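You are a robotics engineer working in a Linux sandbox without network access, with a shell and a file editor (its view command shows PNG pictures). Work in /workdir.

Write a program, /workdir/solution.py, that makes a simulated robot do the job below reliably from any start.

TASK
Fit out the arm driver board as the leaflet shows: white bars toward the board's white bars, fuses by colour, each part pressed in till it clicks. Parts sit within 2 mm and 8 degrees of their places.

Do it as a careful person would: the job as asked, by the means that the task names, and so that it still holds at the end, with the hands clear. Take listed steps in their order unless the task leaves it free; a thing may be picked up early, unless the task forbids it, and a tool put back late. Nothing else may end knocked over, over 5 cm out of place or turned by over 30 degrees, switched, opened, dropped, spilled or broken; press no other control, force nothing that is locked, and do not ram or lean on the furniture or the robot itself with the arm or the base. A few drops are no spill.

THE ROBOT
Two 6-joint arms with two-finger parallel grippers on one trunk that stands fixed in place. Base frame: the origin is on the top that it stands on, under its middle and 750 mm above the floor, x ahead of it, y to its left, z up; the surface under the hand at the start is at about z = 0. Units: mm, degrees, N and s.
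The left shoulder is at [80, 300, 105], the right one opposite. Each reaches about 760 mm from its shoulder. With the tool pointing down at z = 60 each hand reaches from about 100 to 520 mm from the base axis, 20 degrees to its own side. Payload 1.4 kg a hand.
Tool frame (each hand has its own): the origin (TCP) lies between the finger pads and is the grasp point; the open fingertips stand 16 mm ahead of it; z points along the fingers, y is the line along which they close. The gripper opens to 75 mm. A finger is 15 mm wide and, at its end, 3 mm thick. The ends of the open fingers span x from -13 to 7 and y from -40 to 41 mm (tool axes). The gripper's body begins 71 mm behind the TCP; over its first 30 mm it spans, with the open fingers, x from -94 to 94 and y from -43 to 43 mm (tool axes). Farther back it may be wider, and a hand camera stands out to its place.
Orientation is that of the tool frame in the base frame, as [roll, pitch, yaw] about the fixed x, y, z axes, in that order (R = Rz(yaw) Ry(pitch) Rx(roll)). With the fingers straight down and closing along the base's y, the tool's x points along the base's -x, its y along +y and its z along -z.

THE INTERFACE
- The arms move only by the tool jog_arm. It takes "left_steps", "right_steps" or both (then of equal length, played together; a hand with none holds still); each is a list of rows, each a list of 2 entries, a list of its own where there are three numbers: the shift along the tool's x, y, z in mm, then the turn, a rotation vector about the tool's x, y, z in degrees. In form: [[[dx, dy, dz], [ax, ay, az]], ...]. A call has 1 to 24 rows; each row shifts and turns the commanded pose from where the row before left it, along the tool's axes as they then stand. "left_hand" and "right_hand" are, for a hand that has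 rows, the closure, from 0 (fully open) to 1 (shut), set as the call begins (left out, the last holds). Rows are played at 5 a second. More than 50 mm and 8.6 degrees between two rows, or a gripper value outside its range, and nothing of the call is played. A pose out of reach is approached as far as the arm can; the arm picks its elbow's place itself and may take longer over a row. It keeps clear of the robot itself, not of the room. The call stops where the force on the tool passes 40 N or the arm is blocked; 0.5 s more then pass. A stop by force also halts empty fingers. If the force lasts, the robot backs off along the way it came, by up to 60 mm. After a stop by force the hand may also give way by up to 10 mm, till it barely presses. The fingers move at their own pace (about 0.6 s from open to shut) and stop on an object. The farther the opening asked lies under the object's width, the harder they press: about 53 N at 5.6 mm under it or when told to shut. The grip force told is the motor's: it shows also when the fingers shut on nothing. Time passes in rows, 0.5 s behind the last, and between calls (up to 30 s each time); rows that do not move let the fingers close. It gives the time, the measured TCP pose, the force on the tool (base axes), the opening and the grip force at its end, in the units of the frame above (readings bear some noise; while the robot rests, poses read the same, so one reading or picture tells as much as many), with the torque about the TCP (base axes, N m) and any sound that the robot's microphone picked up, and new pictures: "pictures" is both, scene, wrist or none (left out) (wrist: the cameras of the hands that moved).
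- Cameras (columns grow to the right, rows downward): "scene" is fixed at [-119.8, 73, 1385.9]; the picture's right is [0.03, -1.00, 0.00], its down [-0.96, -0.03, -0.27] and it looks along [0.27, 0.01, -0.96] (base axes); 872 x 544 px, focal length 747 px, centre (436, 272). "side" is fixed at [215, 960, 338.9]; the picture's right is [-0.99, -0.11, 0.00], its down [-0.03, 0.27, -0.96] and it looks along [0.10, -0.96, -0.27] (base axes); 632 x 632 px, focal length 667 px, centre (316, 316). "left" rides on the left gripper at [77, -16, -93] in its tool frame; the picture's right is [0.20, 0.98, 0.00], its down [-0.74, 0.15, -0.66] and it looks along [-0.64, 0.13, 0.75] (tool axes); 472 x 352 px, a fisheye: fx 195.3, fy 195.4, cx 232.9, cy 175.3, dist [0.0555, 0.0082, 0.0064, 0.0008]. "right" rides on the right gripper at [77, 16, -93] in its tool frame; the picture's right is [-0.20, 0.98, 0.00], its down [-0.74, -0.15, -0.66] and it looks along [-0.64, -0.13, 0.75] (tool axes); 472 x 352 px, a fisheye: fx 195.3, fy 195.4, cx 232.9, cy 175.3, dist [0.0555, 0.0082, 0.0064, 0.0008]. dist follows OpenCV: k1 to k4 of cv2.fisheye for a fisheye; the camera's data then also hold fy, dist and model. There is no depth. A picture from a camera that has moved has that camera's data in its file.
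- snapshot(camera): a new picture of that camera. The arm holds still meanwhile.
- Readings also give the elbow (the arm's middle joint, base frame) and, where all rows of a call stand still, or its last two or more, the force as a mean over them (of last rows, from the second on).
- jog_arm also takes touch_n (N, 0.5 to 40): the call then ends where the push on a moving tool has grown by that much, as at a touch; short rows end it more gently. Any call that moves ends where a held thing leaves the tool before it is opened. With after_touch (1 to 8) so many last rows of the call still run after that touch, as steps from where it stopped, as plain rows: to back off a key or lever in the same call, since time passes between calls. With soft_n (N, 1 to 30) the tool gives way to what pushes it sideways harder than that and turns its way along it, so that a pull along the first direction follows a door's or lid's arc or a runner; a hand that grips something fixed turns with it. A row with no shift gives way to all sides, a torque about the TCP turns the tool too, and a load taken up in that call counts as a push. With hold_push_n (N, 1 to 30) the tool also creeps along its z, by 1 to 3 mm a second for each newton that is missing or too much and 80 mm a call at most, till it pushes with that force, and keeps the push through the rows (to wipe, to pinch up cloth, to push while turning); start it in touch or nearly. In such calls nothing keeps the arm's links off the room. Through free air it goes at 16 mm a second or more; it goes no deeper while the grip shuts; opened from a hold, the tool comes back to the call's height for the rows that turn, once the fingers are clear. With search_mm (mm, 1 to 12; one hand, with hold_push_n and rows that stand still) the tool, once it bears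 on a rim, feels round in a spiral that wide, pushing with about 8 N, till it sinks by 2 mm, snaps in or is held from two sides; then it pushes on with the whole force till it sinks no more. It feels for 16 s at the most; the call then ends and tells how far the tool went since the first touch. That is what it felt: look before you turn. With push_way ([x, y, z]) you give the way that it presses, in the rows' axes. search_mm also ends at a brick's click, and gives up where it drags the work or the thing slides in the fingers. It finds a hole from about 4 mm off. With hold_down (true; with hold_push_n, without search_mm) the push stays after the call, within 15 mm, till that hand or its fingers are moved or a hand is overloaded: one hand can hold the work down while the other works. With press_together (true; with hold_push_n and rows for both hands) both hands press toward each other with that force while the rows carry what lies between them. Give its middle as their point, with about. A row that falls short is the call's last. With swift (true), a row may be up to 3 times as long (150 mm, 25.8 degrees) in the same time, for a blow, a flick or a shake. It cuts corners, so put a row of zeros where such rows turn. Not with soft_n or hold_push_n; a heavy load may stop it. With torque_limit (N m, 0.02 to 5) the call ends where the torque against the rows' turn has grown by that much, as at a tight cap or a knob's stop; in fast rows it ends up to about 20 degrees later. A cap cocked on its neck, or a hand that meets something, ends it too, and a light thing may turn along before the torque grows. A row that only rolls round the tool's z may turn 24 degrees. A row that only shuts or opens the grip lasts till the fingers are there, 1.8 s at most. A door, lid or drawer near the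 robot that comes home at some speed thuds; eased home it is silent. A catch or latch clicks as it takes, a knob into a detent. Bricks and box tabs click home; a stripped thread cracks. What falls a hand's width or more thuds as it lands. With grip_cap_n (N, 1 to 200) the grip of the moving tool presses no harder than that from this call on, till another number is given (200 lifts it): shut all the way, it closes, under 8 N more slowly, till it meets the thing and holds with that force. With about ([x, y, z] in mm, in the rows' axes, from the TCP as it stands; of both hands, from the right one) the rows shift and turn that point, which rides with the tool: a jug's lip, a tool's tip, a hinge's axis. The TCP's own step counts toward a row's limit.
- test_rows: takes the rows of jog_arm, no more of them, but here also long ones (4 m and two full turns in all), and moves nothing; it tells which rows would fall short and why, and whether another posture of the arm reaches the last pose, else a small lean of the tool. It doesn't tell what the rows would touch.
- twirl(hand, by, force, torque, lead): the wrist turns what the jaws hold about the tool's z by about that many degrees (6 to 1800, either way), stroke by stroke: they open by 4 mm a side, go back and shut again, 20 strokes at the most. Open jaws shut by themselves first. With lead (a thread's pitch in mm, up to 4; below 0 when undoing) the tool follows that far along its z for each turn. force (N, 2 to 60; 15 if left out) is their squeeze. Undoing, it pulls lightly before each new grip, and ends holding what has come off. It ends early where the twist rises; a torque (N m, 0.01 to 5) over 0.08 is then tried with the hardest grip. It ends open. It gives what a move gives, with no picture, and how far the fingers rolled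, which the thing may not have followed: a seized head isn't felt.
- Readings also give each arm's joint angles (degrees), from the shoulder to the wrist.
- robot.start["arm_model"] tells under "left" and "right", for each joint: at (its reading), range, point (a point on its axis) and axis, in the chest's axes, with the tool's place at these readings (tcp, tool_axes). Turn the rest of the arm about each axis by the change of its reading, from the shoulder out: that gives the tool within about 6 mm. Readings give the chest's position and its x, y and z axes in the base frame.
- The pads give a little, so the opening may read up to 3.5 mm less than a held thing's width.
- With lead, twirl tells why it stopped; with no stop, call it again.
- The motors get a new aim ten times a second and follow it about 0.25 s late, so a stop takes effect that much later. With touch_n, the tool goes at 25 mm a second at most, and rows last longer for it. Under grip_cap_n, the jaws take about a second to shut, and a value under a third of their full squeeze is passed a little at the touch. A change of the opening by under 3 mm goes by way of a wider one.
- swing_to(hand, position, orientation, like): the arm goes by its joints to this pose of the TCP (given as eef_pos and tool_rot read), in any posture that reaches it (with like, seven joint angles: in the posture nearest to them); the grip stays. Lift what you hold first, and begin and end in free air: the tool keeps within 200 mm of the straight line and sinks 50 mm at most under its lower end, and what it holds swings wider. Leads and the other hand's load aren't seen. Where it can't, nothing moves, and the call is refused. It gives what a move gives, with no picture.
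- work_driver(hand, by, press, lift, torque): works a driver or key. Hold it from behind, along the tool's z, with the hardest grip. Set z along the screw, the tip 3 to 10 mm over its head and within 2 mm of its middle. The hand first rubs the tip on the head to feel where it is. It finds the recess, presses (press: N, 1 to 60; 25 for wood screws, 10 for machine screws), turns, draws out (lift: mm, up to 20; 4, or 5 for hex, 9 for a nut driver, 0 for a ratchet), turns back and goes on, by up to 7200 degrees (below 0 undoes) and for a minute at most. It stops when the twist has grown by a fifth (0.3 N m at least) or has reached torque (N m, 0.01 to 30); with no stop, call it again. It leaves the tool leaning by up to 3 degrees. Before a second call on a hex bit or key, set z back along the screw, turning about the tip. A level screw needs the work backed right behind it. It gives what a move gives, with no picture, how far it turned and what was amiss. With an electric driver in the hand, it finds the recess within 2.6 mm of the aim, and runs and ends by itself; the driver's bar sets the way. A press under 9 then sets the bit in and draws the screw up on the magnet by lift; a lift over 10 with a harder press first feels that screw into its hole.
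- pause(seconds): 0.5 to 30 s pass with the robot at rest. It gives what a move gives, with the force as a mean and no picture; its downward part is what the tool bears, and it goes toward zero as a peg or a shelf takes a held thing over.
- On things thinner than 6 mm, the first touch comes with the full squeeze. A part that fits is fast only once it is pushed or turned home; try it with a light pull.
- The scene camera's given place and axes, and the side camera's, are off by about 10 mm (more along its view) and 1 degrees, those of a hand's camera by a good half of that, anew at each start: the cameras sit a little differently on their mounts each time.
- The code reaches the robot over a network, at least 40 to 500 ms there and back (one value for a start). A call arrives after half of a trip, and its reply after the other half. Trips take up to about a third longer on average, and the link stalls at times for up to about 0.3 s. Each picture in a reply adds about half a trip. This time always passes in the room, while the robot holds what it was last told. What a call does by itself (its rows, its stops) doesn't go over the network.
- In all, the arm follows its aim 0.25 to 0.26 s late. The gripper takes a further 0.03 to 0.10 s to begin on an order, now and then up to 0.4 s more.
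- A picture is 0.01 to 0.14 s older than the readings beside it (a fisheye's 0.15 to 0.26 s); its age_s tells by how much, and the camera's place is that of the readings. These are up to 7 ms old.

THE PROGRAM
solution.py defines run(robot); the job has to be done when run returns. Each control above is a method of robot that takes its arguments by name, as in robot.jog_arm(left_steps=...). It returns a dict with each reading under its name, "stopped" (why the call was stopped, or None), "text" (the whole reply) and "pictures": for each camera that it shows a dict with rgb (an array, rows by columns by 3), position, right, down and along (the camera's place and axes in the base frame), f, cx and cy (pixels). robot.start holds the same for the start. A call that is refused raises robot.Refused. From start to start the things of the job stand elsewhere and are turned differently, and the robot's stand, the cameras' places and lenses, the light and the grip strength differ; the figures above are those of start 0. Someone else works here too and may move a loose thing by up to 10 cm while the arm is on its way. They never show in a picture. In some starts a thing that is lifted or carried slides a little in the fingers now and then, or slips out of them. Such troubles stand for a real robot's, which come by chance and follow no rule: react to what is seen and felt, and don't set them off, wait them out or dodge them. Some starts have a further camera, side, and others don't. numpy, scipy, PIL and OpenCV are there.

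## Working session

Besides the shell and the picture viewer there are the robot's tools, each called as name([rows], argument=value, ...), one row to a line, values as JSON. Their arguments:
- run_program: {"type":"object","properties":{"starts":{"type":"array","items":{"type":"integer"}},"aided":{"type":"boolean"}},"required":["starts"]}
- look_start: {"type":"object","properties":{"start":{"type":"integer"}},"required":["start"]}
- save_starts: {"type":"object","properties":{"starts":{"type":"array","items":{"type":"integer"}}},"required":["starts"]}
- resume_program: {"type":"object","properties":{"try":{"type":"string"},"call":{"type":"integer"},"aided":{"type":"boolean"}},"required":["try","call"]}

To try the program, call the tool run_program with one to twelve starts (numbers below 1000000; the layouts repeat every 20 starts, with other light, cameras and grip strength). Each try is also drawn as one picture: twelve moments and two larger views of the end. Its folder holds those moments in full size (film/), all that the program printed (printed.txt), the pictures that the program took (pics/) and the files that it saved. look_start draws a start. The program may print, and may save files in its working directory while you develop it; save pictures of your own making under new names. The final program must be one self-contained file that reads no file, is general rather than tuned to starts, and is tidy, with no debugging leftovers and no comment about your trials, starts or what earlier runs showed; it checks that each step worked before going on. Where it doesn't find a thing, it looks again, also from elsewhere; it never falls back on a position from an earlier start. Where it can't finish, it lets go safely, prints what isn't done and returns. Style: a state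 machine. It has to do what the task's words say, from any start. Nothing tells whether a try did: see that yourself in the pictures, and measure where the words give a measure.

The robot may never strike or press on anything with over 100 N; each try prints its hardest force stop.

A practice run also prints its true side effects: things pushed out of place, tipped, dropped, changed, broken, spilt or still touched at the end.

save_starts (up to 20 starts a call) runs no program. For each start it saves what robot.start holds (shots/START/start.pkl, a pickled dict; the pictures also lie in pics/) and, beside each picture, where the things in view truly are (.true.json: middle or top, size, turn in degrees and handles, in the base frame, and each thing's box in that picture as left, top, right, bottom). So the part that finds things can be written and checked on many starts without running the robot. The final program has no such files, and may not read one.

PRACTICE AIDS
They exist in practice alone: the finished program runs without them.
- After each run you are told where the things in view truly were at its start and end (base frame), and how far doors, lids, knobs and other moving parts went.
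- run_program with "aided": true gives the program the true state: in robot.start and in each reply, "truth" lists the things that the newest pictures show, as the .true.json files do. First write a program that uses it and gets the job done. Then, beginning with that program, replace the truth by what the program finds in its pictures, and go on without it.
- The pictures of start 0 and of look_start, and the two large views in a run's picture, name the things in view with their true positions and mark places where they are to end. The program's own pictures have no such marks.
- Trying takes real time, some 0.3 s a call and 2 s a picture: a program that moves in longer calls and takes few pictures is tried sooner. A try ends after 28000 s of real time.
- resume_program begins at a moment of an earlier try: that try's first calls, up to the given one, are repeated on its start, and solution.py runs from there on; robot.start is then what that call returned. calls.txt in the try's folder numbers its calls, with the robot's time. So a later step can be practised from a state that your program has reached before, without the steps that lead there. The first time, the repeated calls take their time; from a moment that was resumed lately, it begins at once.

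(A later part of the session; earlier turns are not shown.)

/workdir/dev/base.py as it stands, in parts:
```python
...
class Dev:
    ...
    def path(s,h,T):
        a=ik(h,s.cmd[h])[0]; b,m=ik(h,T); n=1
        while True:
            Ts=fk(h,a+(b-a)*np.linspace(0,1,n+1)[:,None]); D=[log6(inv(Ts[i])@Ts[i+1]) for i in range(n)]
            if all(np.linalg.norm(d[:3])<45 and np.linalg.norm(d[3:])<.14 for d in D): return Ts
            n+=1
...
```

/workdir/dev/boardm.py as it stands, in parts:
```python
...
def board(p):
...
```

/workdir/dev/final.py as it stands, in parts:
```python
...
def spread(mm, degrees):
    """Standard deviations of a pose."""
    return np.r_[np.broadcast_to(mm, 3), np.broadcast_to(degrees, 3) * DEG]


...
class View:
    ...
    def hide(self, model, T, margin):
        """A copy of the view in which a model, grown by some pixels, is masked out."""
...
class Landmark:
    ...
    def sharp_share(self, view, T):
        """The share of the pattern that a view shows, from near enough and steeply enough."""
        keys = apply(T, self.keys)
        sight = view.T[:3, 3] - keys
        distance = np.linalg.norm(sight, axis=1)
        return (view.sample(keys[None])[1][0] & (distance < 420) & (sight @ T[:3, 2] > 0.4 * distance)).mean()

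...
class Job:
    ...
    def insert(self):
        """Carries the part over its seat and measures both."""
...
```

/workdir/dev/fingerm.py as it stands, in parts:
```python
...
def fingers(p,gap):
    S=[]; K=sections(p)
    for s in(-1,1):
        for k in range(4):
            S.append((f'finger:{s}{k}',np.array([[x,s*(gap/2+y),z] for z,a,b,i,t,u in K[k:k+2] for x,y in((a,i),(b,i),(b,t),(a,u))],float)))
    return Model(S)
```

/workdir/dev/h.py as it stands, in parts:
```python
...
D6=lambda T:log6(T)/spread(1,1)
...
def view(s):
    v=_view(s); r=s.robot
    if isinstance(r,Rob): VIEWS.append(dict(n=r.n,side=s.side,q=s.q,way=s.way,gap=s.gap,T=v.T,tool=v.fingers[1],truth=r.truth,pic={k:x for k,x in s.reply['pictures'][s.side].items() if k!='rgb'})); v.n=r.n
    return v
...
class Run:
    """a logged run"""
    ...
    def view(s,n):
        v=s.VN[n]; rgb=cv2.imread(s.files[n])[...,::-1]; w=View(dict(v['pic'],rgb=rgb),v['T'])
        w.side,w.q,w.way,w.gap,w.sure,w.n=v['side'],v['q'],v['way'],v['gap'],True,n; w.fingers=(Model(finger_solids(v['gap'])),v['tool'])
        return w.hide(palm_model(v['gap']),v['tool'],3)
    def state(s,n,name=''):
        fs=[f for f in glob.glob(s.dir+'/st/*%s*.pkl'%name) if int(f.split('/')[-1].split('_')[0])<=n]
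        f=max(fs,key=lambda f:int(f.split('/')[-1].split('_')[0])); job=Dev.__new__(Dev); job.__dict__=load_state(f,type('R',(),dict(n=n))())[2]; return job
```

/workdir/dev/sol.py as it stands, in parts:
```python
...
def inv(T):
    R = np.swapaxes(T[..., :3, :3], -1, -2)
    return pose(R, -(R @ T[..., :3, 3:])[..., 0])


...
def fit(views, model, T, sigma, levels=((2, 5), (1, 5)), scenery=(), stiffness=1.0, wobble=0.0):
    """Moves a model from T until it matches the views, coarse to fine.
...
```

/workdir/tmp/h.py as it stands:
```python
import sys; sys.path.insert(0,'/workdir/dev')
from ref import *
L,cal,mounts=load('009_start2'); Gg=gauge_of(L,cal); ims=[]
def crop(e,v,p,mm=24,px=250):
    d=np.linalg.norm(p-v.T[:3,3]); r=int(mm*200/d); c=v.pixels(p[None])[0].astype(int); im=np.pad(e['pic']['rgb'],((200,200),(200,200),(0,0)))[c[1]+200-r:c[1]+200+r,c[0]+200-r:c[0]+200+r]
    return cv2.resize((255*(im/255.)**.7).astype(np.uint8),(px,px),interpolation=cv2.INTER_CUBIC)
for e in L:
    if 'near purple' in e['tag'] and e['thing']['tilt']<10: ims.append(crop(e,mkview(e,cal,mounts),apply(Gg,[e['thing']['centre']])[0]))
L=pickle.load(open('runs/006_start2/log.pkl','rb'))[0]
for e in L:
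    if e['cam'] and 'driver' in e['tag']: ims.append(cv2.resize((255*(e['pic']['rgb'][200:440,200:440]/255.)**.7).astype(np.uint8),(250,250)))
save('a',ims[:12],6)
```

run_program(starts=[27,29,33,35,22,32,37,24,26,20], aided=true)

```text
start 27: the program ran to its end; ended at 1754 s after 598 calls; force stops 0; side effects: none; picture: runs/023_start27/film.png
truly, at the start (base frame, mm): arm driver board middle [328.0, -250.0, 13.0], turned -77.0 degrees; purple driver module middle [287.0, -84.0, 19.0], turned 15.0 degrees; purple driver module middle [427.0, 7.0, 18.0], turned -2.0 degrees; purple driver module middle [372.0, 97.0, 18.0], turned -153.0 degrees; purple driver module middle [164.0, -253.0, 14.0], turned -171.0 degrees; black processor module middle [125.0, -169.0, 8.0], turned 131.0 degrees; blue display module middle [291.0, 136.0, 12.0], turned -32.0 degrees; orange relay middle [345.0, -530.0, 21.0], turned -74.0 degrees; green terminal plug middle [277.0, -413.0, 16.0], turned -46.0 degrees; orange relay middle [125.0, -570.0, 17.0], turned 104.0 degrees; green terminal plug middle [261.0, -544.0, 16.0], turned -36.0 degrees; red fuse middle [200.0, -483.0, 6.0], turned 10.0 degrees; blue fuse middle [277.0, -583.0, 6.0], turned -132.0 degrees; yellow fuse middle [199.0, -411.0, 6.0], turned 167.0 degrees; blue t-shirt middle [261.0, 322.0, 28.0], its own corners (two of the hem, then the upper outer ends) [[202.0, 270.0, 2.0], [240.0, 358.0, 1.0], [319.0, 258.0, 1.0], [277.0, 275.0, 37.0]], the middle of its top edge [285.0, 285.0, 29.0], 22% lying open; driver board leaflet middle [567.0, -236.0, 133.0], turned -90.0 degrees
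truly, at the end (base frame, mm): arm driver board middle [325.0, -251.0, 13.0], turned -78.0 degrees; purple driver module middle [361.0, -221.0, 32.0], turned -78.0 degrees; purple driver module middle [379.0, -307.0, 31.0], turned -79.0 degrees; purple driver module middle [352.0, -178.0, 31.0], turned -77.0 degrees; purple driver module middle [370.0, -264.0, 32.0], turned -78.0 degrees; black processor module middle [308.0, -197.0, 25.0], turned -78.0 degrees; blue display module middle [320.0, -255.0, 25.0], turned -78.0 degrees; orange relay middle [328.0, -294.0, 34.0], turned -79.0 degrees; green terminal plug middle [292.0, -325.0, 28.0], turned -78.0 degrees; orange relay middle [335.0, -328.0, 34.0], turned -78.0 degrees; green terminal plug middle [284.0, -286.0, 28.0], turned -76.0 degrees; red fuse middle [264.0, -190.0, 28.0], turned -78.0 degrees; blue fuse middle [270.0, -219.0, 28.0], turned -78.0 degrees; yellow fuse middle [276.0, -249.0, 28.0], turned 102.0 degrees; fuses and relays tray middle [316.0, -525.0, 21.0], turned -91.0 degrees; blue t-shirt middle [261.0, 322.0, 28.0], its own corners (two of the hem, then the upper outer ends) [[202.0, 270.0, 2.0], [240.0, 358.0, 1.0], [319.0, 258.0, 1.0], [277.0, 275.0, 37.0]], the middle of its top edge [285.0, 285.0, 29.0], 22% lying open
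All parts are fitted.
598 calls, cpu 272 rss 492 seats 13; 18 setbacks: 50 disp press: out of reach; 67 disp press: out of reach; 90 proc it did not click; 240 red  it has to be held otherwise; 273 blue the fingers did not get to t; 351 yell it has to be held otherwise; 459 rela it did not click; 492 rela it did not click; 493 rela the board has moved; 500 rela the board has moved; 512 rela it did not click; 513 rela the board has moved; 519 rela the board has moved; 530 rela it did not click

start 29: the program ran to its end; ended at 1561 s after 576 calls; force stops 0; side effects: none; picture: runs/023_start29/film.png
truly, at the start (base frame, mm): arm driver board middle [318.0, 4.0, 13.0], turned -96.0 degrees; purple driver module middle [315.0, 420.0, 18.0], turned 79.0 degrees; purple driver module middle [549.0, 245.0, 14.0], turned 71.0 degrees; purple driver module middle [472.0, 371.0, 18.0], turned 97.0 degrees; purple driver module middle [459.0, -61.0, 14.0], turned 134.0 degrees; black processor module middle [474.0, 7.0, 8.0], turned 125.0 degrees; blue display module middle [397.0, 180.0, 12.0], turned 74.0 degrees; orange relay middle [258.0, -425.0, 17.0], turned -6.0 degrees; green terminal plug middle [388.0, -388.0, 16.0], turned -122.0 degrees; orange relay middle [474.0, -256.0, 21.0], turned 164.0 degrees; green terminal plug middle [576.0, -285.0, 12.0], turned -48.0 degrees; red fuse middle [252.0, -339.0, 6.0], turned -17.0 degrees; blue fuse middle [184.0, -367.0, 2.0], turned -7.0 degrees; yellow fuse middle [223.0, -188.0, 6.0], turned -178.0 degrees; modules tray middle [345.0, 300.0, 21.0], turned -92.0 degrees; fuses and relays tray middle [360.0, -275.0, 21.0], turned -90.0 degrees
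truly, at the end (base frame, mm): arm driver board middle [318.0, 4.0, 13.0], turned -96.0 degrees; purple driver module middle [366.0, 65.0, 32.0], turned -96.0 degrees; purple driver module middle [352.0, -66.0, 31.0], turned -96.0 degrees; purple driver module middle [361.0, 22.0, 31.0], turned -96.0 degrees; purple driver module middle [356.0, -21.0, 32.0], turned -95.0 degrees; black processor module middle [318.0, 61.0, 25.0], turned -96.0 degrees; blue display module middle [312.0, 2.0, 25.0], turned -96.0 degrees; orange relay middle [308.0, -38.0, 34.0], turned -97.0 degrees; green terminal plug middle [268.0, -16.0, 28.0], turned -95.0 degrees; orange relay middle [304.0, -72.0, 34.0], turned -97.0 degrees; green terminal plug middle [263.0, -56.0, 28.0], turned -95.0 degrees; red fuse middle [278.0, 81.0, 28.0], turned 84.0 degrees; blue fuse middle [275.0, 52.0, 28.0], turned 84.0 degrees; yellow fuse middle [272.0, 21.0, 28.0], turned 84.0 degrees; red plug middle [250.0, -548.0, 10.0], turned -180.0 degrees; blue plug middle [212.0, -549.0, 9.0], turned -180.0 degrees
All parts are fitted.
576 calls, cpu 240 rss 473 seats 13; 9 setbacks: 87 proc it did not click; 180 driv it cannot be taken where it ; 190 driv it cannot be taken where it ; 202 driv it cannot be taken where it ; 213 driv it cannot be taken where it ; 349 yell the fingers stopped at 0.0 m; 354 yell it is not where it was; 480 plug it did not click; 533 rela it did not click

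start 33: the program ran to its end; ended at 1473 s after 508 calls; force stops 0; side effects: none; picture: runs/023_start33/film.png
truly, at the start (base frame, mm): arm driver board middle [369.0, -111.0, 13.0], turned -12.0 degrees; purple driver module middle [384.0, 82.0, 18.0], turned -66.0 degrees; purple driver module middle [167.0, -82.0, 14.0], turned 131.0 degrees; purple driver module middle [180.0, 101.0, 14.0], turned 42.0 degrees; purple driver module middle [328.0, 289.0, 18.0], turned 25.0 degrees; black processor module middle [260.0, 143.0, 13.0], turned -12.0 degrees; blue display module middle [465.0, 297.0, 12.0], turned -90.0 degrees; orange relay middle [373.0, -489.0, 21.0], turned -165.0 degrees; green terminal plug middle [129.0, -136.0, 12.0], turned 95.0 degrees; orange relay middle [206.0, -389.0, 19.0], turned 0.0 degrees; green terminal plug middle [224.0, -92.0, 12.0], turned -36.0 degrees; red fuse middle [299.0, -409.0, 6.0], turned 93.0 degrees; blue fuse middle [237.0, -446.0, 6.0], turned -153.0 degrees; yellow fuse middle [252.0, -271.0, 6.0], turned 113.0 degrees; fuses and relays tray middle [360.0, -375.0, 21.0], turned -90.0 degrees; modules tray middle [360.0, 175.0, 21.0], turned -90.0 degrees
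truly, at the end (base frame, mm): arm driver board middle [370.0, -111.0, 13.0], turned -12.0 degrees; purple driver module middle [357.0, -66.0, 32.0], turned -11.0 degrees; purple driver module middle [314.0, -58.0, 31.0], turned -12.0 degrees; purple driver module middle [400.0, -74.0, 32.0], turned -12.0 degrees; purple driver module middle [443.0, -84.0, 31.0], turned -11.0 degrees; black processor module middle [314.0, -105.0, 25.0], turned -12.0 degrees; blue display module middle [372.0, -117.0, 25.0], turned -11.0 degrees; orange relay middle [410.0, -125.0, 34.0], turned -12.0 degrees; green terminal plug middle [425.0, -171.0, 28.0], turned -11.0 degrees; orange relay middle [445.0, -132.0, 34.0], turned -13.0 degrees; green terminal plug middle [386.0, -163.0, 28.0], turned -11.0 degrees; red fuse middle [289.0, -143.0, 28.0], turned -12.0 degrees; blue fuse middle [319.0, -149.0, 28.0], turned 168.0 degrees; yellow fuse middle [348.0, -155.0, 28.0], turned -12.0 degrees; blue t-shirt middle [311.0, 472.0, 28.0], its own corners (two of the hem, then the upper outer ends) [[252.0, 420.0, 2.0], [290.0, 508.0, 1.0], [369.0, 408.0, 1.0], [327.0, 425.0, 37.0]], the middle of its top edge [335.0, 435.0, 29.0], 22% lying open; fuses and relays tray middle [363.0, -374.0, 21.0], turned -90.0 degrees
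All parts are fitted.
508 calls, cpu 258 rss 392 seats 13; 6 setbacks: 86 proc it did not click; 133 driv it did not click; 141 driv it did not click; 143 driv it has to be held otherwise; 146 driv the board or the part has sh; 181 driv it did not click

start 35: the program ran to its end; ended at 2708 s after 811 calls; force stops 0; side effects: none; picture: runs/023_start35/film.png
truly, at the start (base frame, mm): arm driver board middle [310.0, -1.0, 13.0], turned -89.0 degrees; purple driver module middle [147.0, -53.0, 14.0], turned -5.0 degrees; purple driver module middle [263.0, 388.0, 18.0], turned -30.0 degrees; purple driver module middle [447.0, 396.0, 18.0], turned -54.0 degrees; purple driver module middle [293.0, 172.0, 19.0], turned 167.0 degrees; black processor module middle [467.0, 268.0, 12.0], turned 114.0 degrees; blue display module middle [442.0, 31.0, 8.0], turned 7.0 degrees; orange relay middle [403.0, -235.0, 21.0], turned 169.0 degrees; green terminal plug middle [455.0, -26.0, 12.0], turned -99.0 degrees; orange relay middle [357.0, -341.0, 21.0], turned 88.0 degrees; green terminal plug middle [91.0, -26.0, 12.0], turned 71.0 degrees; red fuse middle [223.0, -223.0, 6.0], turned 162.0 degrees; blue fuse middle [251.0, -295.0, 6.0], turned 31.0 degrees; yellow fuse middle [169.0, -175.0, 2.0], turned 159.0 degrees; fuses and relays tray middle [360.0, -275.0, 21.0], turned -90.0 degrees; modules tray middle [344.0, 296.0, 21.0], turned -86.0 degrees
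truly, at the end (base frame, mm): arm driver board middle [310.0, -1.0, 13.0], turned -89.0 degrees; purple driver module middle [353.0, -66.0, 32.0], turned -88.0 degrees; purple driver module middle [350.0, 66.0, 32.0], turned -88.0 degrees; purple driver module middle [351.0, 22.0, 32.0], turned -89.0 degrees; purple driver module middle [353.0, -22.0, 32.0], turned -89.0 degrees; black processor module middle [303.0, 55.0, 26.0], turned -89.0 degrees; blue display module middle [305.0, -4.0, 25.0], turned -89.0 degrees; orange relay middle [307.0, -79.0, 34.0], turned -89.0 degrees; green terminal plug middle [264.0, -68.0, 28.0], turned -87.0 degrees; orange relay middle [305.0, -44.0, 34.0], turned -89.0 degrees; green terminal plug middle [263.0, -28.0, 28.0], turned -87.0 degrees; red fuse middle [261.0, 70.0, 28.0], turned 91.0 degrees; blue fuse middle [262.0, 40.0, 28.0], turned -89.0 degrees; yellow fuse middle [262.0, 10.0, 28.0], turned -89.0 degrees; red plug middle [250.0, -548.0, 10.0], turned -180.0 degrees; blue plug middle [212.0, -549.0, 9.0], turned -180.0 degrees
Not fitted: yellow fuse
811 calls, cpu 540 rss 518 seats 12; 24 setbacks: 66 proc the fingers stopped at 14.8 ; 182 red  the fingers did not get to t; 193 red  the fingers stopped at 12.5 ; 202 red  the fingers stopped at 11.4 ; 218 red  the fingers did not get to t; 222 red  it cannot be taken where it ; 232 red  it seems to have moved; 248 red  the fingers did not get to t; 260 red  the fingers stopped at 0.0 m; 275 red  the fingers did not get to t; 288 red  the fingers stopped at 0.0 m; 301 red  the fingers stopped at 0.0 m; 387 yell the fingers did not get to t; 437 yell it did not click

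start 22: the program ran to its end; ended at 1518 s after 540 calls; force stops 1, the hardest at 40 N; side effects: none; picture: runs/023_start22/film.png
truly, at the start (base frame, mm): arm driver board middle [313.0, -55.0, 13.0], turned -100.0 degrees; purple driver module middle [337.0, 58.0, 12.0], turned -91.0 degrees; purple driver module middle [180.0, -68.0, 14.0], turned -137.0 degrees; purple driver module middle [311.0, 299.0, 18.0], turned -180.0 degrees; purple driver module middle [260.0, 193.0, 19.0], turned 169.0 degrees; black processor module middle [476.0, 144.0, 12.0], turned -119.0 degrees; blue display module middle [422.0, 348.0, 13.0], turned -17.0 degrees; orange relay middle [480.0, -14.0, 17.0], turned 120.0 degrees; green terminal plug middle [444.0, -206.0, 16.0], turned -13.0 degrees; orange relay middle [191.0, -355.0, 17.0], turned 115.0 degrees; green terminal plug middle [326.0, -397.0, 16.0], turned -90.0 degrees; red fuse middle [235.0, -342.0, 6.0], turned 83.0 degrees; blue fuse middle [217.0, -427.0, 11.0], turned 90.0 degrees; yellow fuse middle [185.0, -250.0, 2.0], turned 38.0 degrees; fuses and relays tray middle [360.0, -325.0, 21.0], turned -90.0 degrees; modules tray middle [360.0, 225.0, 21.0], turned -90.0 degrees
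truly, at the end (base frame, mm): arm driver board middle [313.0, -56.0, 13.0], turned -100.0 degrees; purple driver module middle [350.0, -84.0, 32.0], turned -99.0 degrees; purple driver module middle [342.0, -128.0, 31.0], turned -99.0 degrees; purple driver module middle [357.0, -41.0, 32.0], turned -100.0 degrees; purple driver module middle [365.0, 2.0, 32.0], turned -99.0 degrees; black processor module middle [316.0, 0.0, 25.0], turned -99.0 degrees; blue display module middle [306.0, -58.0, 25.0], turned -99.0 degrees; orange relay middle [294.0, -132.0, 34.0], turned -100.0 degrees; green terminal plug middle [254.0, -113.0, 28.0], turned -101.0 degrees; orange relay middle [300.0, -97.0, 34.0], turned -99.0 degrees; green terminal plug middle [261.0, -73.0, 28.0], turned -99.0 degrees; red fuse middle [278.0, 23.0, 28.0], turned -100.0 degrees; blue fuse middle [273.0, -6.0, 28.0], turned -100.0 degrees; yellow fuse middle [268.0, -36.0, 28.0], turned 80.0 degrees; blue t-shirt middle [311.0, 522.0, 28.0], its own corners (two of the hem, then the upper outer ends) [[252.0, 470.0, 2.0], [290.0, 558.0, 1.0], [369.0, 458.0, 1.0], [327.0, 475.0, 37.0]], the middle of its top edge [335.0, 485.0, 29.0], 22% lying open; red plug middle [250.0, -598.0, 10.0], turned -180.0 degrees
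All parts are fitted.
540 calls, cpu 271 rss 451 seats 13; 13 setbacks: 117 driv it did not click; 157 driv it is not where it was; 218 red  the fingers did not get to t; 281 blue the fingers did not get to t; 306 blue the fingers did not get to t; 344 yell the fingers did not get to t; 352 yell the fingers did not get to t; 441 plug it did not click; 471 rela press: stopped in row 2 (rig; 508 rela it did not click; 510 rela it has to be held otherwise; 514 rela the board or the part has sh; 521 rela it did not click

start 32: the program ran to its end; ended at 2348 s after 792 calls; force stops 0; side effects: none; picture: runs/023_start32/film.png
truly, at the start (base frame, mm): arm driver board middle [320.0, 0.0, 13.0], turned -90.0 degrees; purple driver module middle [283.0, 370.0, 18.0], turned 169.0 degrees; purple driver module middle [249.0, 109.0, 14.0], turned -81.0 degrees; purple driver module middle [471.0, 201.0, 18.0], turned -120.0 degrees; purple driver module middle [157.0, 206.0, 14.0], turned -40.0 degrees; black processor module middle [454.0, 28.0, 8.0], turned -145.0 degrees; blue display module middle [402.0, 272.0, 12.0], turned -161.0 degrees; orange relay middle [436.0, -321.0, 21.0], turned -95.0 degrees; green terminal plug middle [434.0, -38.0, 12.0], turned 129.0 degrees; orange relay middle [380.0, -197.0, 21.0], turned 103.0 degrees; green terminal plug middle [297.0, -390.0, 16.0], turned -23.0 degrees; red fuse middle [217.0, -219.0, 6.0], turned -86.0 degrees; blue fuse middle [230.0, -285.0, 6.0], turned 43.0 degrees; yellow fuse middle [229.0, -172.0, 6.0], turned -44.0 degrees; modules tray middle [360.0, 275.0, 21.0], turned -90.0 degrees; fuses and relays tray middle [355.0, -265.0, 21.0], turned -89.0 degrees
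truly, at the end (base frame, mm): arm driver board middle [320.0, 0.0, 13.0], turned -90.0 degrees; purple driver module middle [361.0, -22.0, 32.0], turned -91.0 degrees; purple driver module middle [362.0, -66.0, 32.0], turned -89.0 degrees; purple driver module middle [361.0, 22.0, 32.0], turned -89.0 degrees; purple driver module middle [362.0, 66.0, 32.0], turned -91.0 degrees; black processor module middle [314.0, 56.0, 25.0], turned -89.0 degrees; blue display module middle [314.0, -3.0, 25.0], turned -90.0 degrees; orange relay middle [314.0, -43.0, 34.0], turned -91.0 degrees; green terminal plug middle [272.0, -66.0, 28.0], turned -91.0 degrees; orange relay middle [314.0, -79.0, 34.0], turned -91.0 degrees; green terminal plug middle [272.0, -26.0, 28.0], turned -90.0 degrees; red fuse middle [272.0, 72.0, 28.0], turned 90.0 degrees; blue fuse middle [272.0, 42.0, 28.0], turned -90.0 degrees; yellow fuse middle [272.0, 12.0, 28.0], turned 90.0 degrees; red plug middle [250.0, -548.0, 10.0], turned -180.0 degrees; blue plug middle [212.0, -549.0, 9.0], turned -180.0 degrees
All parts are fitted.
792 calls, cpu 407 rss 460 seats 13; 32 setbacks: 104 driv the fingers stopped at 24.4 ; 214 red  it seems to have moved; 222 red  pick: out of reach; 246 red  the fingers did not get to t; 264 red  the fingers stopped at 0.0 m; 277 red  the fingers stopped at 0.0 m; 292 red  the fingers stopped at 0.0 m; 306 red  the fingers stopped at 0.0 m; 321 red  the fingers stopped at 0.0 m; 331 red  the fingers stopped at 0.0 m; 345 red  the fingers stopped at 0.0 m; 366 red  the fingers stopped at 0.0 m; 372 red  it is not where it was; 394 blue the fingers did not get to t

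start 37: the program ran to its end; ended at 1366 s after 495 calls; force stops 0; side effects: none; picture: runs/023_start37/film.png
truly, at the start (base frame, mm): arm driver board middle [272.0, -102.0, 13.0], turned -100.0 degrees; purple driver module middle [426.0, -44.0, 14.0], turned -33.0 degrees; purple driver module middle [538.0, 265.0, 12.0], turned -7.0 degrees; purple driver module middle [179.0, 187.0, 14.0], turned 15.0 degrees; purple driver module middle [251.0, 91.0, 19.0], turned 136.0 degrees; black processor module middle [257.0, 286.0, 13.0], turned -78.0 degrees; blue display module middle [424.0, 288.0, 12.0], turned -25.0 degrees; orange relay middle [441.0, -459.0, 21.0], turned 156.0 degrees; green terminal plug middle [476.0, -150.0, 12.0], turned 14.0 degrees; orange relay middle [467.0, -285.0, 12.0], turned -50.0 degrees; green terminal plug middle [430.0, -275.0, 16.0], turned -23.0 degrees; red fuse middle [230.0, -370.0, 6.0], turned -119.0 degrees; blue fuse middle [271.0, -494.0, 6.0], turned -61.0 degrees; yellow fuse middle [239.0, -320.0, 6.0], turned 158.0 degrees; fuses and relays tray middle [344.0, -387.0, 21.0], turned -95.0 degrees; modules tray middle [360.0, 175.0, 21.0], turned -90.0 degrees
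truly, at the end (base frame, mm): arm driver board middle [276.0, -100.0, 13.0], turned -98.0 degrees; purple driver module middle [314.0, -127.0, 32.0], turned -97.0 degrees; purple driver module middle [309.0, -171.0, 32.0], turned -99.0 degrees; purple driver module middle [326.0, -40.0, 31.0], turned -97.0 degrees; purple driver module middle [320.0, -83.0, 32.0], turned -99.0 degrees; black processor module middle [278.0, -43.0, 25.0], turned -98.0 degrees; blue display module middle [270.0, -102.0, 25.0], turned -97.0 degrees; orange relay middle [265.0, -141.0, 34.0], turned -97.0 degrees; green terminal plug middle [225.0, -119.0, 28.0], turned -98.0 degrees; orange relay middle [260.0, -176.0, 34.0], turned -98.0 degrees; green terminal plug middle [220.0, -159.0, 28.0], turned -99.0 degrees; red fuse middle [239.0, -22.0, 28.0], turned -98.0 degrees; blue fuse middle [234.0, -51.0, 28.0], turned -98.0 degrees; yellow fuse middle [230.0, -81.0, 28.0], turned -98.0 degrees; blue t-shirt middle [311.0, 472.0, 28.0], its own corners (two of the hem, then the upper outer ends) [[252.0, 420.0, 2.0], [290.0, 508.0, 1.0], [369.0, 408.0, 1.0], [327.0, 425.0, 37.0]], the middle of its top edge [335.0, 435.0, 29.0], 22% lying open; fuses and relays tray middle [348.0, -385.0, 21.0], turned -96.0 degrees
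All parts are fitted.
495 calls, cpu 208 rss 370 seats 13; 9 setbacks: 32 disp it seems to have moved; 36 disp it is not where it was; 110 driv it did not click; 112 driv it has to be held otherwise; 146 driv it did not click; 220 driv it did not click; 465 rela the board or the part has sh; 475 rela it did not click; 476 rela the board has moved

start 24: the program ran to its end; ended at 1655 s after 562 calls; force stops 0; side effects: none; picture: runs/023_start24/film.png
truly, at the start (base frame, mm): arm driver board middle [320.0, -200.0, 13.0], turned -90.0 degrees; purple driver module middle [351.0, 53.0, 18.0], turned 28.0 degrees; purple driver module middle [291.0, 50.0, 18.0], turned 106.0 degrees; purple driver module middle [325.0, 144.0, 18.0], turned -168.0 degrees; purple driver module middle [236.0, -44.0, 19.0], turned 148.0 degrees; black processor module middle [165.0, 57.0, 8.0], turned -29.0 degrees; blue display module middle [470.0, 178.0, 12.0], turned 17.0 degrees; orange relay middle [431.0, -591.0, 21.0], turned -127.0 degrees; green terminal plug middle [285.0, -566.0, 16.0], turned -98.0 degrees; orange relay middle [429.0, -132.0, 17.0], turned 80.0 degrees; green terminal plug middle [470.0, -391.0, 16.0], turned -135.0 degrees; red fuse middle [229.0, -427.0, 6.0], turned 147.0 degrees; blue fuse middle [159.0, -479.0, 2.0], turned -66.0 degrees; yellow fuse middle [180.0, -315.0, 2.0], turned 82.0 degrees; blue t-shirt middle [311.0, 372.0, 28.0], its own corners (two of the hem, then the upper outer ends) [[252.0, 320.0, 2.0], [290.0, 408.0, 1.0], [369.0, 308.0, 1.0], [327.0, 325.0, 37.0]], the middle of its top edge [335.0, 335.0, 29.0], 22% lying open; fuses and relays tray middle [360.0, -475.0, 21.0], turned -90.0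 degrees
truly, at the end (base frame, mm): arm driver board middle [320.0, -200.0, 13.0], turned -90.0 degrees; purple driver module middle [362.0, -266.0, 32.0], turned -89.0 degrees; purple driver module middle [361.0, -178.0, 31.0], turned -89.0 degrees; purple driver module middle [361.0, -134.0, 31.0], turned -89.0 degrees; purple driver module middle [361.0, -223.0, 32.0], turned -90.0 degrees; black processor module middle [314.0, -144.0, 26.0], turned -90.0 degrees; blue display module middle [314.0, -203.0, 25.0], turned -90.0 degrees; orange relay middle [314.0, -243.0, 34.0], turned -89.0 degrees; green terminal plug middle [272.0, -226.0, 28.0], turned -91.0 degrees; orange relay middle [314.0, -278.0, 34.0], turned -90.0 degrees; green terminal plug middle [272.0, -266.0, 28.0], turned -88.0 degrees; red fuse middle [272.0, -128.0, 28.0], turned -90.0 degrees; blue fuse middle [272.0, -158.0, 28.0], turned 90.0 degrees; yellow fuse middle [272.0, -188.0, 28.0], turned -90.0 degrees; blue t-shirt middle [311.0, 372.0, 28.0], its own corners (two of the hem, then the upper outer ends) [[252.0, 320.0, 2.0], [290.0, 408.0, 1.0], [369.0, 308.0, 1.0], [327.0, 325.0, 37.0]], the middle of its top edge [335.0, 335.0, 29.0], 22% lying open; fuses and relays tray middle [359.0, -471.0, 21.0], turned -90.0 degrees
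All parts are fitted.
562 calls, cpu 279 rss 412 seats 13; 10 setbacks: 18 None the board or a tray was not ; 161 driv it did not click; 172 driv it did not click; 227 red  the fingers did not get to t; 243 red  the fingers did not get to t; 254 red  the fingers did not get to t; 317 blue it is held another way round; 317 blue no way to its seat as it is ; 373 yell set_down: out of reach; 463 plug it has to be held otherwise

start 26: the program ran to its end; ended at 1645 s after 603 calls; force stops 0; side effects: hub relay1 is still touched; picture: runs/023_start26/film.png
truly, at the start (base frame, mm): arm driver board middle [320.0, -50.0, 13.0], turned -90.0 degrees; purple driver module middle [187.0, 256.0, 14.0], turned -156.0 degrees; purple driver module middle [468.0, 14.0, 14.0], turned -63.0 degrees; purple driver module middle [152.0, -80.0, 14.0], turned 76.0 degrees; purple driver module middle [412.0, 305.0, 18.0], turned 74.0 degrees; black processor module middle [171.0, 182.0, 8.0], turned 39.0 degrees; blue display module middle [301.0, 152.0, 13.0], turned -138.0 degrees; orange relay middle [487.0, -41.0, 17.0], turned -75.0 degrees; green terminal plug middle [410.0, -268.0, 17.0], turned 6.0 degrees; orange relay middle [365.0, -432.0, 21.0], turned -136.0 degrees; green terminal plug middle [306.0, -388.0, 16.0], turned 67.0 degrees; red fuse middle [177.0, -291.0, 2.0], turned -81.0 degrees; blue fuse middle [255.0, -346.0, 6.0], turned 61.0 degrees; yellow fuse middle [184.0, -154.0, 2.0], turned 45.0 degrees; fuses and relays tray middle [360.0, -325.0, 21.0], turned -90.0 degrees; modules tray middle [360.0, 225.0, 21.0], turned -90.0 degrees
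truly, at the end (base frame, mm): arm driver board middle [320.0, -50.0, 13.0], turned -90.0 degrees; purple driver module middle [361.0, -116.0, 31.0], turned -90.0 degrees; purple driver module middle [361.0, 16.0, 31.0], turned -89.0 degrees; purple driver module middle [362.0, -72.0, 32.0], turned -89.0 degrees; purple driver module middle [361.0, -28.0, 31.0], turned -89.0 degrees; black processor module middle [314.0, 6.0, 25.0], turned -91.0 degrees; blue display module middle [314.0, -53.0, 25.0], turned -89.0 degrees; orange relay middle [314.0, -93.0, 34.0], turned -90.0 degrees; green terminal plug middle [272.0, -116.0, 28.0], turned -91.0 degrees; orange relay middle [314.0, -126.0, 80.0], turned -90.0 degrees; green terminal plug middle [272.0, -76.0, 28.0], turned -92.0 degrees; red fuse middle [272.0, 22.0, 28.0], turned -90.0 degrees; blue fuse middle [272.0, -8.0, 28.0], turned -90.0 degrees; yellow fuse middle [272.0, -38.0, 28.0], turned -90.0 degrees; fuses and relays tray middle [362.0, -324.0, 21.0], turned -90.0 degrees; modules tray middle [360.0, 225.0, 21.0], turned -90.0 degrees
Not fitted: relay
603 calls, cpu 237 rss 535 seats 12; 33 setbacks: 49 proc locate: out of reach; 89 driv it did not click; 171 driv it seems to have moved; 174 driv it is not where it was; 293 blue it did not click; 422 rela the board has moved; 428 rela the board has moved; 434 rela the board has moved; 440 rela the board has moved; 447 rela the board has moved; 454 rela the board has moved; 461 rela the board has moved; 467 rela the board has moved; 473 rela the board has moved

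start 20: the program ran to its end; ended at 1256 s after 469 calls; force stops 0; side effects: none; picture: runs/023_start20/film.png
truly, at the start (base frame, mm): arm driver board middle [333.0, 114.0, 13.0], turned 14.0 degrees; purple driver module middle [167.0, 403.0, 14.0], turned 77.0 degrees; purple driver module middle [536.0, 371.0, 14.0], turned 12.0 degrees; purple driver module middle [389.0, 256.0, 19.0], turned -28.0 degrees; purple driver module middle [329.0, 274.0, 18.0], turned -4.0 degrees; black processor module middle [486.0, 98.0, 8.0], turned -82.0 degrees; blue display module middle [480.0, 425.0, 12.0], turned -136.0 degrees; orange relay middle [464.0, -214.0, 21.0], turned 90.0 degrees; green terminal plug middle [379.0, -69.0, 16.0], turned -9.0 degrees; orange relay middle [167.0, -188.0, 17.0], turned 105.0 degrees; green terminal plug middle [242.0, -157.0, 16.0], turned -126.0 degrees; red fuse middle [232.0, -121.0, 6.0], turned -131.0 degrees; blue fuse middle [235.0, -298.0, 6.0], turned -1.0 degrees; yellow fuse middle [314.0, -67.0, 6.0], turned 132.0 degrees; modules tray middle [360.0, 375.0, 21.0], turned -90.0 degrees; fuses and relays tray middle [360.0, -175.0, 21.0], turned -90.0 degrees
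truly, at the end (base frame, mm): arm driver board middle [333.0, 114.0, 13.0], turned 13.0 degrees; purple driver module middle [260.0, 138.0, 32.0], turned 14.0 degrees; purple driver module middle [388.0, 169.0, 32.0], turned 13.0 degrees; purple driver module middle [345.0, 158.0, 32.0], turned 14.0 degrees; purple driver module middle [302.0, 148.0, 31.0], turned 13.0 degrees; black processor module middle [280.0, 95.0, 26.0], turned 14.0 degrees; blue display module middle [338.0, 108.0, 25.0], turned 14.0 degrees; orange relay middle [410.0, 126.0, 34.0], turned 13.0 degrees; green terminal plug middle [370.0, 73.0, 28.0], turned 14.0 degrees; orange relay middle [376.0, 118.0, 34.0], turned 13.0 degrees; green terminal plug middle [409.0, 82.0, 28.0], turned 15.0 degrees; red fuse middle [274.0, 50.0, 28.0], turned 13.0 degrees; blue fuse middle [303.0, 57.0, 28.0], turned 13.0 degrees; yellow fuse middle [333.0, 64.0, 28.0], turned -167.0 degrees; red plug middle [250.0, -448.0, 10.0], turned -180.0 degrees; blue plug middle [212.0, -449.0, 9.0], turned -180.0 degrees
All parts are fitted.
469 calls, cpu 187 rss 525 seats 13; 10 setbacks: 178 red  it has slid in the fingers; 191 red  the fingers did not get to t; 223 red  it did not click; 225 red  it has to be held otherwise; 231 red  it has to be held otherwise; 241 red  it did not click; 281 blue it has to be held otherwise; 298 yell it seems to have moved; 410 rela it did not click; 452 rela it did not click
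```

```bash
cd /workdir; awk '/^\[41[0-9] /{p=1} /^\[44[0-9] /{p=0} p' runs/023_start26/dev.txt | grep -v trim| cut -c1-170 | head -50; grep -h 'out of reach,' runs/023_start*/dev.txt | cut -c1-200
```

```text
[412 1105s cpu 185 real 2520,272M] decide relay
   plan 0.0 seat[78. -6.] | r w16 g12 c0.0 p[ 2.  0. 34.] z[ 0.  0. -1.] | r w16 g7 c0.0 p[ 2.  0. 34.] z[ 0.  0. -1.]
[412 1105s cpu 185 real 2520,272M] hover relay
   413 hover d[-0.16 -0.16 -0.82 -0.08 -0.49  0.71] ag 0.41 ex 377 sup 0.60 merit 765
      twins [ 659.  183.  100.  162. -202.  349.  192.  429.]
[413 1109s cpu 185 real 2527,272M] pick relay
   417 at d[-0.21 -1.34 -1.09  0.23 -0.06  0.13]
   418 grip gap 15.0 of 15.5
   419 held d[-0.31 -0.31 -0.69 -1.2  -4.83  0.84] ag 0.19 ex 233 sup 0.48 merit 453 | slid d[-0.28  0.01  0.17  0.06  1.31 -0.13] ex 243
      twins [ 384.   43.   42.  325.   14.   94.  -16. -151.]
[419 1117s cpu 186 real 2541,272M] route relay
   plan 0.0 seat[78. -6.] | r w16 g0 c0.0 p[ 5. -0. 35.] z[-0.1  0.  -1. ] | r w16 g7 c0.0 p[ 5. -0. 35.] z[-0.1  0.  -1. ]
[419 1117s cpu 186 real 2541,273M] insert relay
   420 board d[ 1.3   0.52  0.    0.1  -0.17 -0.14] ag 0.65 ex 3108 sup 0.53 merit 6935
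   420 held d[0.43 0.06 0.65 0.17 1.05 0.28] ag 0.31 ex 75 sup 0.34 merit 86 | slid d[ 0.14 -0.18  1.24 -0.02  2.51 -0.44] ex 155
[420 1120s cpu 187 real 2551,326M] post_watcher relay
   421 lookout 139, best 1.28, at [ -1.33 254.85 161.59]
[421 1125s cpu 187 real 2566,250M] approach relay
[422 1126s cpu 187 real 2573,250M] align relay
   422 board NONE
   ** 422 the board has moved
[423 1128s cpu 187 real 2577,250M] route relay
   plan 0.0 seat[78. -6.] | r w16 g0 c0.0 p[ 2. -0. 34.] z[-0.  0. -1.] | r w16 g7 c0.0 p[ 2. -0. 34.] z[-0.  0. -1.]
[423 1128s cpu 187 real 2577,273M] insert relay
   425 board d[ 0.77 -0.17 -0.42 -0.05 -0.37  0.25] ag 0.65 ex 3062 sup 0.54 merit 7089
   425 held d[ 0.31 -0.04  0.19  0.03 -0.56 -0.07] ag 0.34 ex 201 sup 0.33 merit 203 | slid d[-0.08 -0.02  0.01 -0.09  0.29  0.05] ex 210
[425 1133s cpu 188 real 2590,326M] post_watcher relay
   427 lookout 128, best 1.50, at [ -0.94 222.72 128.72]
[427 1142s cpu 188 real 2620,251M] approach relay
[428 1143s cpu 188 real 2625,251M] align relay
   428 board NONE
   ** 428 the board has moved
[429 1144s cpu 188 real 2628,251M] route relay
   plan 0.0 seat[78. -6.] | r w16 g0 c0.0 p[ 2. -0. 34.] z[-0.  0. -1.] | r w16 g7 c0.0 p[ 2. -0. 34.] z[-0.  0. -1.]
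[429 1144s cpu 189 real 2628,273M] insert relay
   432 board d[ 0.15 -0.31  0.52 -0.02 -0.14  0.12] ag 0.65 ex 3085 sup 0.52 merit 6705
   432 held d[ 0.05  0.18  0.21  0.38  0.16 -0.31] ag 0.34 ex 188 sup 0.33 merit 174 | slid d[-0.61  0.02 -0.98 -0.25 -0.03  0.72] ex 199
[432 1154s cpu 189 real 2646,326M] post_watcher relay
   433 lookout 154, best 1.35, at [ 15.83 218.04 136.88]
[433 1158s cpu 190 real 2659,251M] approach relay
[434 1159s cpu 190 real 2665,251M] align relay
   434 board NONE
   ** 434 the board has moved
[435 1161s cpu 190 real 2668,251M] route relay
   plan 0.0 seat[78. -6.] | r w16 g0 c0.0 p[ 2. -0. 33.] z[-0.  0. -1.] | r w16 g7 c0.0 p[ 2. -0. 33.] z[-0.  0. -1.]
[435 1161s cpu 190 real 2668,273M] insert relay
   437 board d[ 0.02  0.1   0.37  0.21 -0.07  0.11] ag 0.64 ex 3060 sup 0.52 merit 6686
   437 held d[ 0.13  0.08  0.16  0.16 -0.1  -0.3 ] ag 0.34 ex 165 sup 0.33 merit 166 | slid d[-0.73  0.03 -1.22 -0.34 -0.14  0.89] ex 179
[437 1166s cpu 191 real 2679,327M] post_watcher relay
   439 lookout 141, best 1.25, at [ 13.68 262.   147.55]
   ! 373 right hand out of reach, approached as far as the arm can : row 7 (row 7: the arm would meet the robot's body; short by 5.0 mm and 2.0 degrees)
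   ! 49 left hand out of reach, approached as far as the arm can : row 2 (row 2: the arm would meet the robot's body; short by 4.0 mm and 1.0 degrees)
   ! 50 right hand out of reach, approached as far as the arm can : row 4 (row 4: the arm would meet the robot's body; short by 6.0 mm and 1.0 degrees)
   ! 67 right hand out of reach, approached as far as the arm can : row 16 (row 16: the arm would meet the robot's body; short by 7.0 mm and 2.0 degrees)
   ! 222 right hand out of reach, approached as far as the arm can : row 2 (row 2: the arm would meet the robot's body; short by 8.0 mm and 1.0 degrees)
```

```bash
cd /workdir; sed -n '1,125p' src/f_find.py; cat tmp/crop.py
```

```text
# ------------------------------------------------------------- finding things

def likeness(tones, colour):
    """From 0 to 1: whether tones could be those of a colour, in other light or somewhat washed out."""
    wanted = tone(np.asarray(colour, np.float32))
    hue, seen = wanted[..., 1:], tones[..., 1:]
    strength = np.linalg.norm(hue, axis=-1)
    share = np.clip((seen * hue).sum(-1) / (strength ** 2 + 1e-4), 0.55, 1.6)
    tolerance = 0.03 + 0.14 * strength + 0.025 * np.exp(-wanted[..., 0])
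    tint = ((seen - share[..., None] * hue) ** 2).sum(-1) / tolerance ** 2
    light = np.maximum(abs(tones[..., 0] - wanted[..., 0]) - 0.25, 0) / 0.25
    return np.exp(-(tint + light ** 2) / 2)


def evidence(image, inks, behind=()):
    """For each ink from -1 to 1: how much more the pixels look like it than like the ground or what is behind.

    Grey is taken for shadow where it is wide, and for slate under a sheen where it is narrow.
    """
    tones = tone(image)
    like = {name: likeness(tones, np.array(PAINT[name]) / 255) for name in {*inks, "table", "tray", "shadow"}}
    narrow = np.clip(4 * cv2.morphologyEx(tones[..., 0], cv2.MORPH_BLACKHAT, np.ones((13, 13))) - 1, 0, 1)
    like["slate"] = np.maximum(like.get("slate", 0), narrow)
    ground = np.max([like[name] for name in ("table", "tray", "shadow")], 0) * (1 - narrow)
    ground = np.max([ground] + [likeness(tones, colour) for colour in behind], 0)
    return np.stack([like[ink] - ground for ink in inks], -1).astype(np.float32)


def grid(x, y, cell, z=0.0):
    """Points of a rectangle, rows along y and columns along x."""
    return np.stack(np.broadcast_arrays(*np.meshgrid(np.arange(*x, cell), np.arange(*y, cell)), z), -1).astype(float)


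class Landmark:
    """A large thing with a flat pattern: the board, a tray or the leaflet."""

    CELL = 4

    def __init__(self, name, solids, inks, height):
        self.name, self.model, self.inks, self.height = name, Model(solids), inks, height
        self.keys = np.array([corners.mean(0) for material, corners in solids if material.split(":")[0] in inks])
        self.reach = int(np.linalg.norm(self.model.points[:, :2], axis=1).max() / self.CELL + 1) * self.CELL
        plan = np.zeros((2 * self.reach + 1,) * 2, np.uint8)
        for material, corners in sorted(solids, key=lambda solid: solid[1][:, 2].max()):
            ink = material.split(":")[0]
            outline = cv2.convexHull((corners[:, :2] + self.reach).round().astype(np.int32))
            cv2.fillConvexPoly(plan, outline, inks.index(ink) + 1 if ink in inks else 0)
        self.plan = smooth(np.eye(len(inks) + 1, dtype=np.float32)[plan][..., 1:], 2.5)

    def pattern(self, yaw):
        size = 2 * self.reach // self.CELL + 1
        turn = rot(2, yaw)[:2, :2] / self.CELL
        return cv2.warpAffine(self.plan, np.c_[turn, size // 2 - turn @ (self.reach, self.reach)], (size, size))

    def search(self, view, x, y, yaws, plane=np.eye(4)):
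        """The best score of the pattern within a rectangle of a plane, and the pose that has it."""
        points = grid((x[0] - self.reach, x[1] + self.reach + 1), (y[0] - self.reach, y[1] + self.reach + 1),
                      self.CELL, self.height)
        colours, valid = view.sample(apply(plane, points))
        marks = evidence(colours, self.inks) * valid[..., None]
        best = -1, None
        for yaw in yaws:
            pattern = self.pattern(yaw)
            scores = cv2.matchTemplate(marks, pattern, cv2.TM_CCORR) / pattern.sum()
            row, column = np.unravel_index(scores.argmax(), scores.shape)
            if scores[row, column] > best[0]:
                best = scores[row, column], plane @ flat_pose(x[0] + column * self.CELL, y[0] + row * self.CELL, yaw)
        return best

    def sharp_share(self, view, T):
        """The share of the pattern that a view shows, from near enough and steeply enough."""
        keys = apply(T, self.keys)
        sight = view.T[:3, 3] - keys
        distance = np.linalg.norm(sight, axis=1)
        return (view.sample(keys[None])[1][0] & (distance < 420) & (sight @ T[:3, 2] > 0.4 * distance)).mean()

    def match(self, view, T, share=0.55):
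        """The fit to a view from a pose nearby, if it is a convincing one."""
        if self.sharp_share(view, T) < share:
            return None
        best = fit([view], self.model, T, spread(4, 1.5), ((2, 5), (1, 4)), stiffness=3)
        if best.agreement < 0.6 or gap_between(T, best.T)[0] > 3:
            wide = fit([view], self.model, T, spread(20, 8), ((6, 8), (3, 8), (2, 4), (1, 4)), stiffness=3)
            best = max(best, wide, key=lambda found: found.agreement)
        distance, angle = gap_between(T, best.T)
        convincing = best.agreement > 0.38 and best.agreement + best.share > 0.45
        convincing |= best.agreement > 0.3 and distance < 4 and angle < 2 * DEG and share < 0.5
        return best if convincing and self.sharp_share(view, best.T) >= share else None

    def find(self, view, T):
        """Looks for the landmark at T and then around there, or anywhere if T is None."""
        if T is None:
            area = (120, 520), (-650, 550)
        elif self.sharp_share(view, T) < 0.55:
            return None
        elif match := self.match(view, T):
            return match
        else:
            area = T[:2, 3:] + (-140, 140)
        score, found = self.search(view, *area, np.arange(0, 360, 6) * DEG)
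        return self.match(view, found) if score > 0.15 else None


def find_leaflet(views):
    """The pose of the leaflet's lower edge, or None: where the views agree on its pattern of green."""
    cell, best = 6, (0.45, None)
    sheet, band = grid((-210, 210), (6, 300), cell), grid((-540, 640), (6, 300), cell)
    pattern = np.any([(abs(sheet[..., :2] - (x, y)) < (length / 2, width / 2)).all(-1)
                      for x, y, length, width in LEAFLET_PICTURES], 0).astype(np.float32)
    greens = [np.clip(tone(view.image) @ np.float32((0, -0.87, 0.5)), 0, 0.2) for view in views]
    for x in range(420, 600, 6):
        edge = flat_pose(x, 0, -90 * DEG)
        green, valid = map(np.array, zip(*(view.sample(apply(edge @ LEAFLET_SLOPE, band), image)
                                           for view, image in zip(views, greens))))
        mean = ((green * valid).sum(0) / (valid.sum(0) + 1)).astype(np.float32)
        scores = cv2.matchTemplate(mean, pattern, cv2.TM_CCOEFF_NORMED)[0]
        if scores.max() > best[0]:
            best = scores.max(), edge @ shift(-330 + cell * scores.argmax())
    return best[1]


def sphere(count):
    """Evenly spread directions."""
    z, angle = 1 - (2 * np.arange(count) + 1) / count, 2.39996 * np.arange(count)
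import sys; sys.path.insert(0,'dev')
from h import *
# crops of fits: run tag-number list, with wire frame
def crop(r,n,T,kind,size=300,wire=True,pad=1.5):
    v=r.view(n); c=v.pixels(apply(T,kind.corners)); m=(c.min(0)+c.max(0))/2; s=np.ptp(c,axis=0).max()*pad/2
    k=size/(2*s); A=np.array([[k,0,-k*(m[0]-s)],[0,k,-k*(m[1]-s)]])
    im=cv2.warpAffine((np.clip(v.image,0,1)**.7*255).astype(np.uint8),A,(size,size),flags=cv2.INTER_CUBIC)[...,::-1].copy()
    if wire:
        for cs in kind.model.solids:
            p=v.pixels(apply(T,cs))*k+A[:,2]
            for i in range(len(cs)):
                for j in range(i):
                    if len(cs)==8 and (abs(cs[i]-cs[j])>1e-6).sum()==1: cv2.line(im,tuple((p[i]*16).astype(int)),tuple((p[j]*16).astype(int)),(255,255,0),1,cv2.LINE_AA,4)
    cv2.putText(im,str(n),(2,12),0,.45,(0,255,255)); return im
def sheet(ims,cols):
    ims=list(ims)+[ims[0]*0]*(-len(ims)%cols)
    cv2.imwrite('/workdir/tmp/s.png',np.vstack([np.hstack(ims[i:i+cols]) for i in range(0,len(ims),cols)]))
if __name__=='__main__':
    r=Run(sys.argv[1]); ims=[]
    for n in map(int,sys.argv[2].split(',')):
        f=[f for f in r.F if f[0]==n and f[1] in('held','hover','offered','seated')][0]
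        ims+=[crop(r,n,f[3],KINDS[f[2]],wire=w) for w in (0,1)]
    sheet(ims,4)
```

```bash
cd /workdir; export OMP_NUM_THREADS=1 OPENBLAS_NUM_THREADS=1; cat > tmp/r4.py <<'E'
import sys; sys.path.insert(0,'dev')
from h import *
ims=[]
for name,n in (('023_start26',422),('023_start27',493),('023_start37',476),('023_start27',500)):
    R=Run(name); j=R.state(n,'align'); v=R.view(n); T=v.fingers[1]@j.held
    b=v.hide(*v.fingers,4).hide(j.kind.model,T,4)
    f=fit([b], j.world.board.model, j.board, spread(4, 1.5), ((2, 5), (1, 4)), stiffness=3)
    print(name,n,'share',j.world.board.sharp_share(b,j.board),'ag',f.agreement,f.share,D6(inv(j.board)@f.T))
    ims.append((np.clip(v.image*(0.6+0.4*b.valid[...,None]),0,1)**.8*255).astype(np.uint8)[...,::-1])
cv2.imwrite('tmp/s.png',np.vstack([np.hstack(ims[:2]),np.hstack(ims[2:])]))
E
python3 tmp/r4.py
```

```text
023_start26 422 share 0.13636363636363635 ag 0.5653685 0.14224623138055545 [-0.51 -0.32  0.36  0.06 -0.07  0.33]
023_start27 493 share 0.13636363636363635 ag 0.21257539 -0.176220241215228 [-0.71  0.71  4.1   0.29  0.09  0.13]
023_start37 476 share 0.13636363636363635 ag 0.56109935 0.1891384585425262 [ 0.89 -0.3  -0.23  0.29  0.02 -0.75]
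023_start27 500 share 0.13636363636363635 ag 0.4986641 0.11219195527144932 [ 0.09 -0.89  0.46 -0.22  0.46 -0.17]
```

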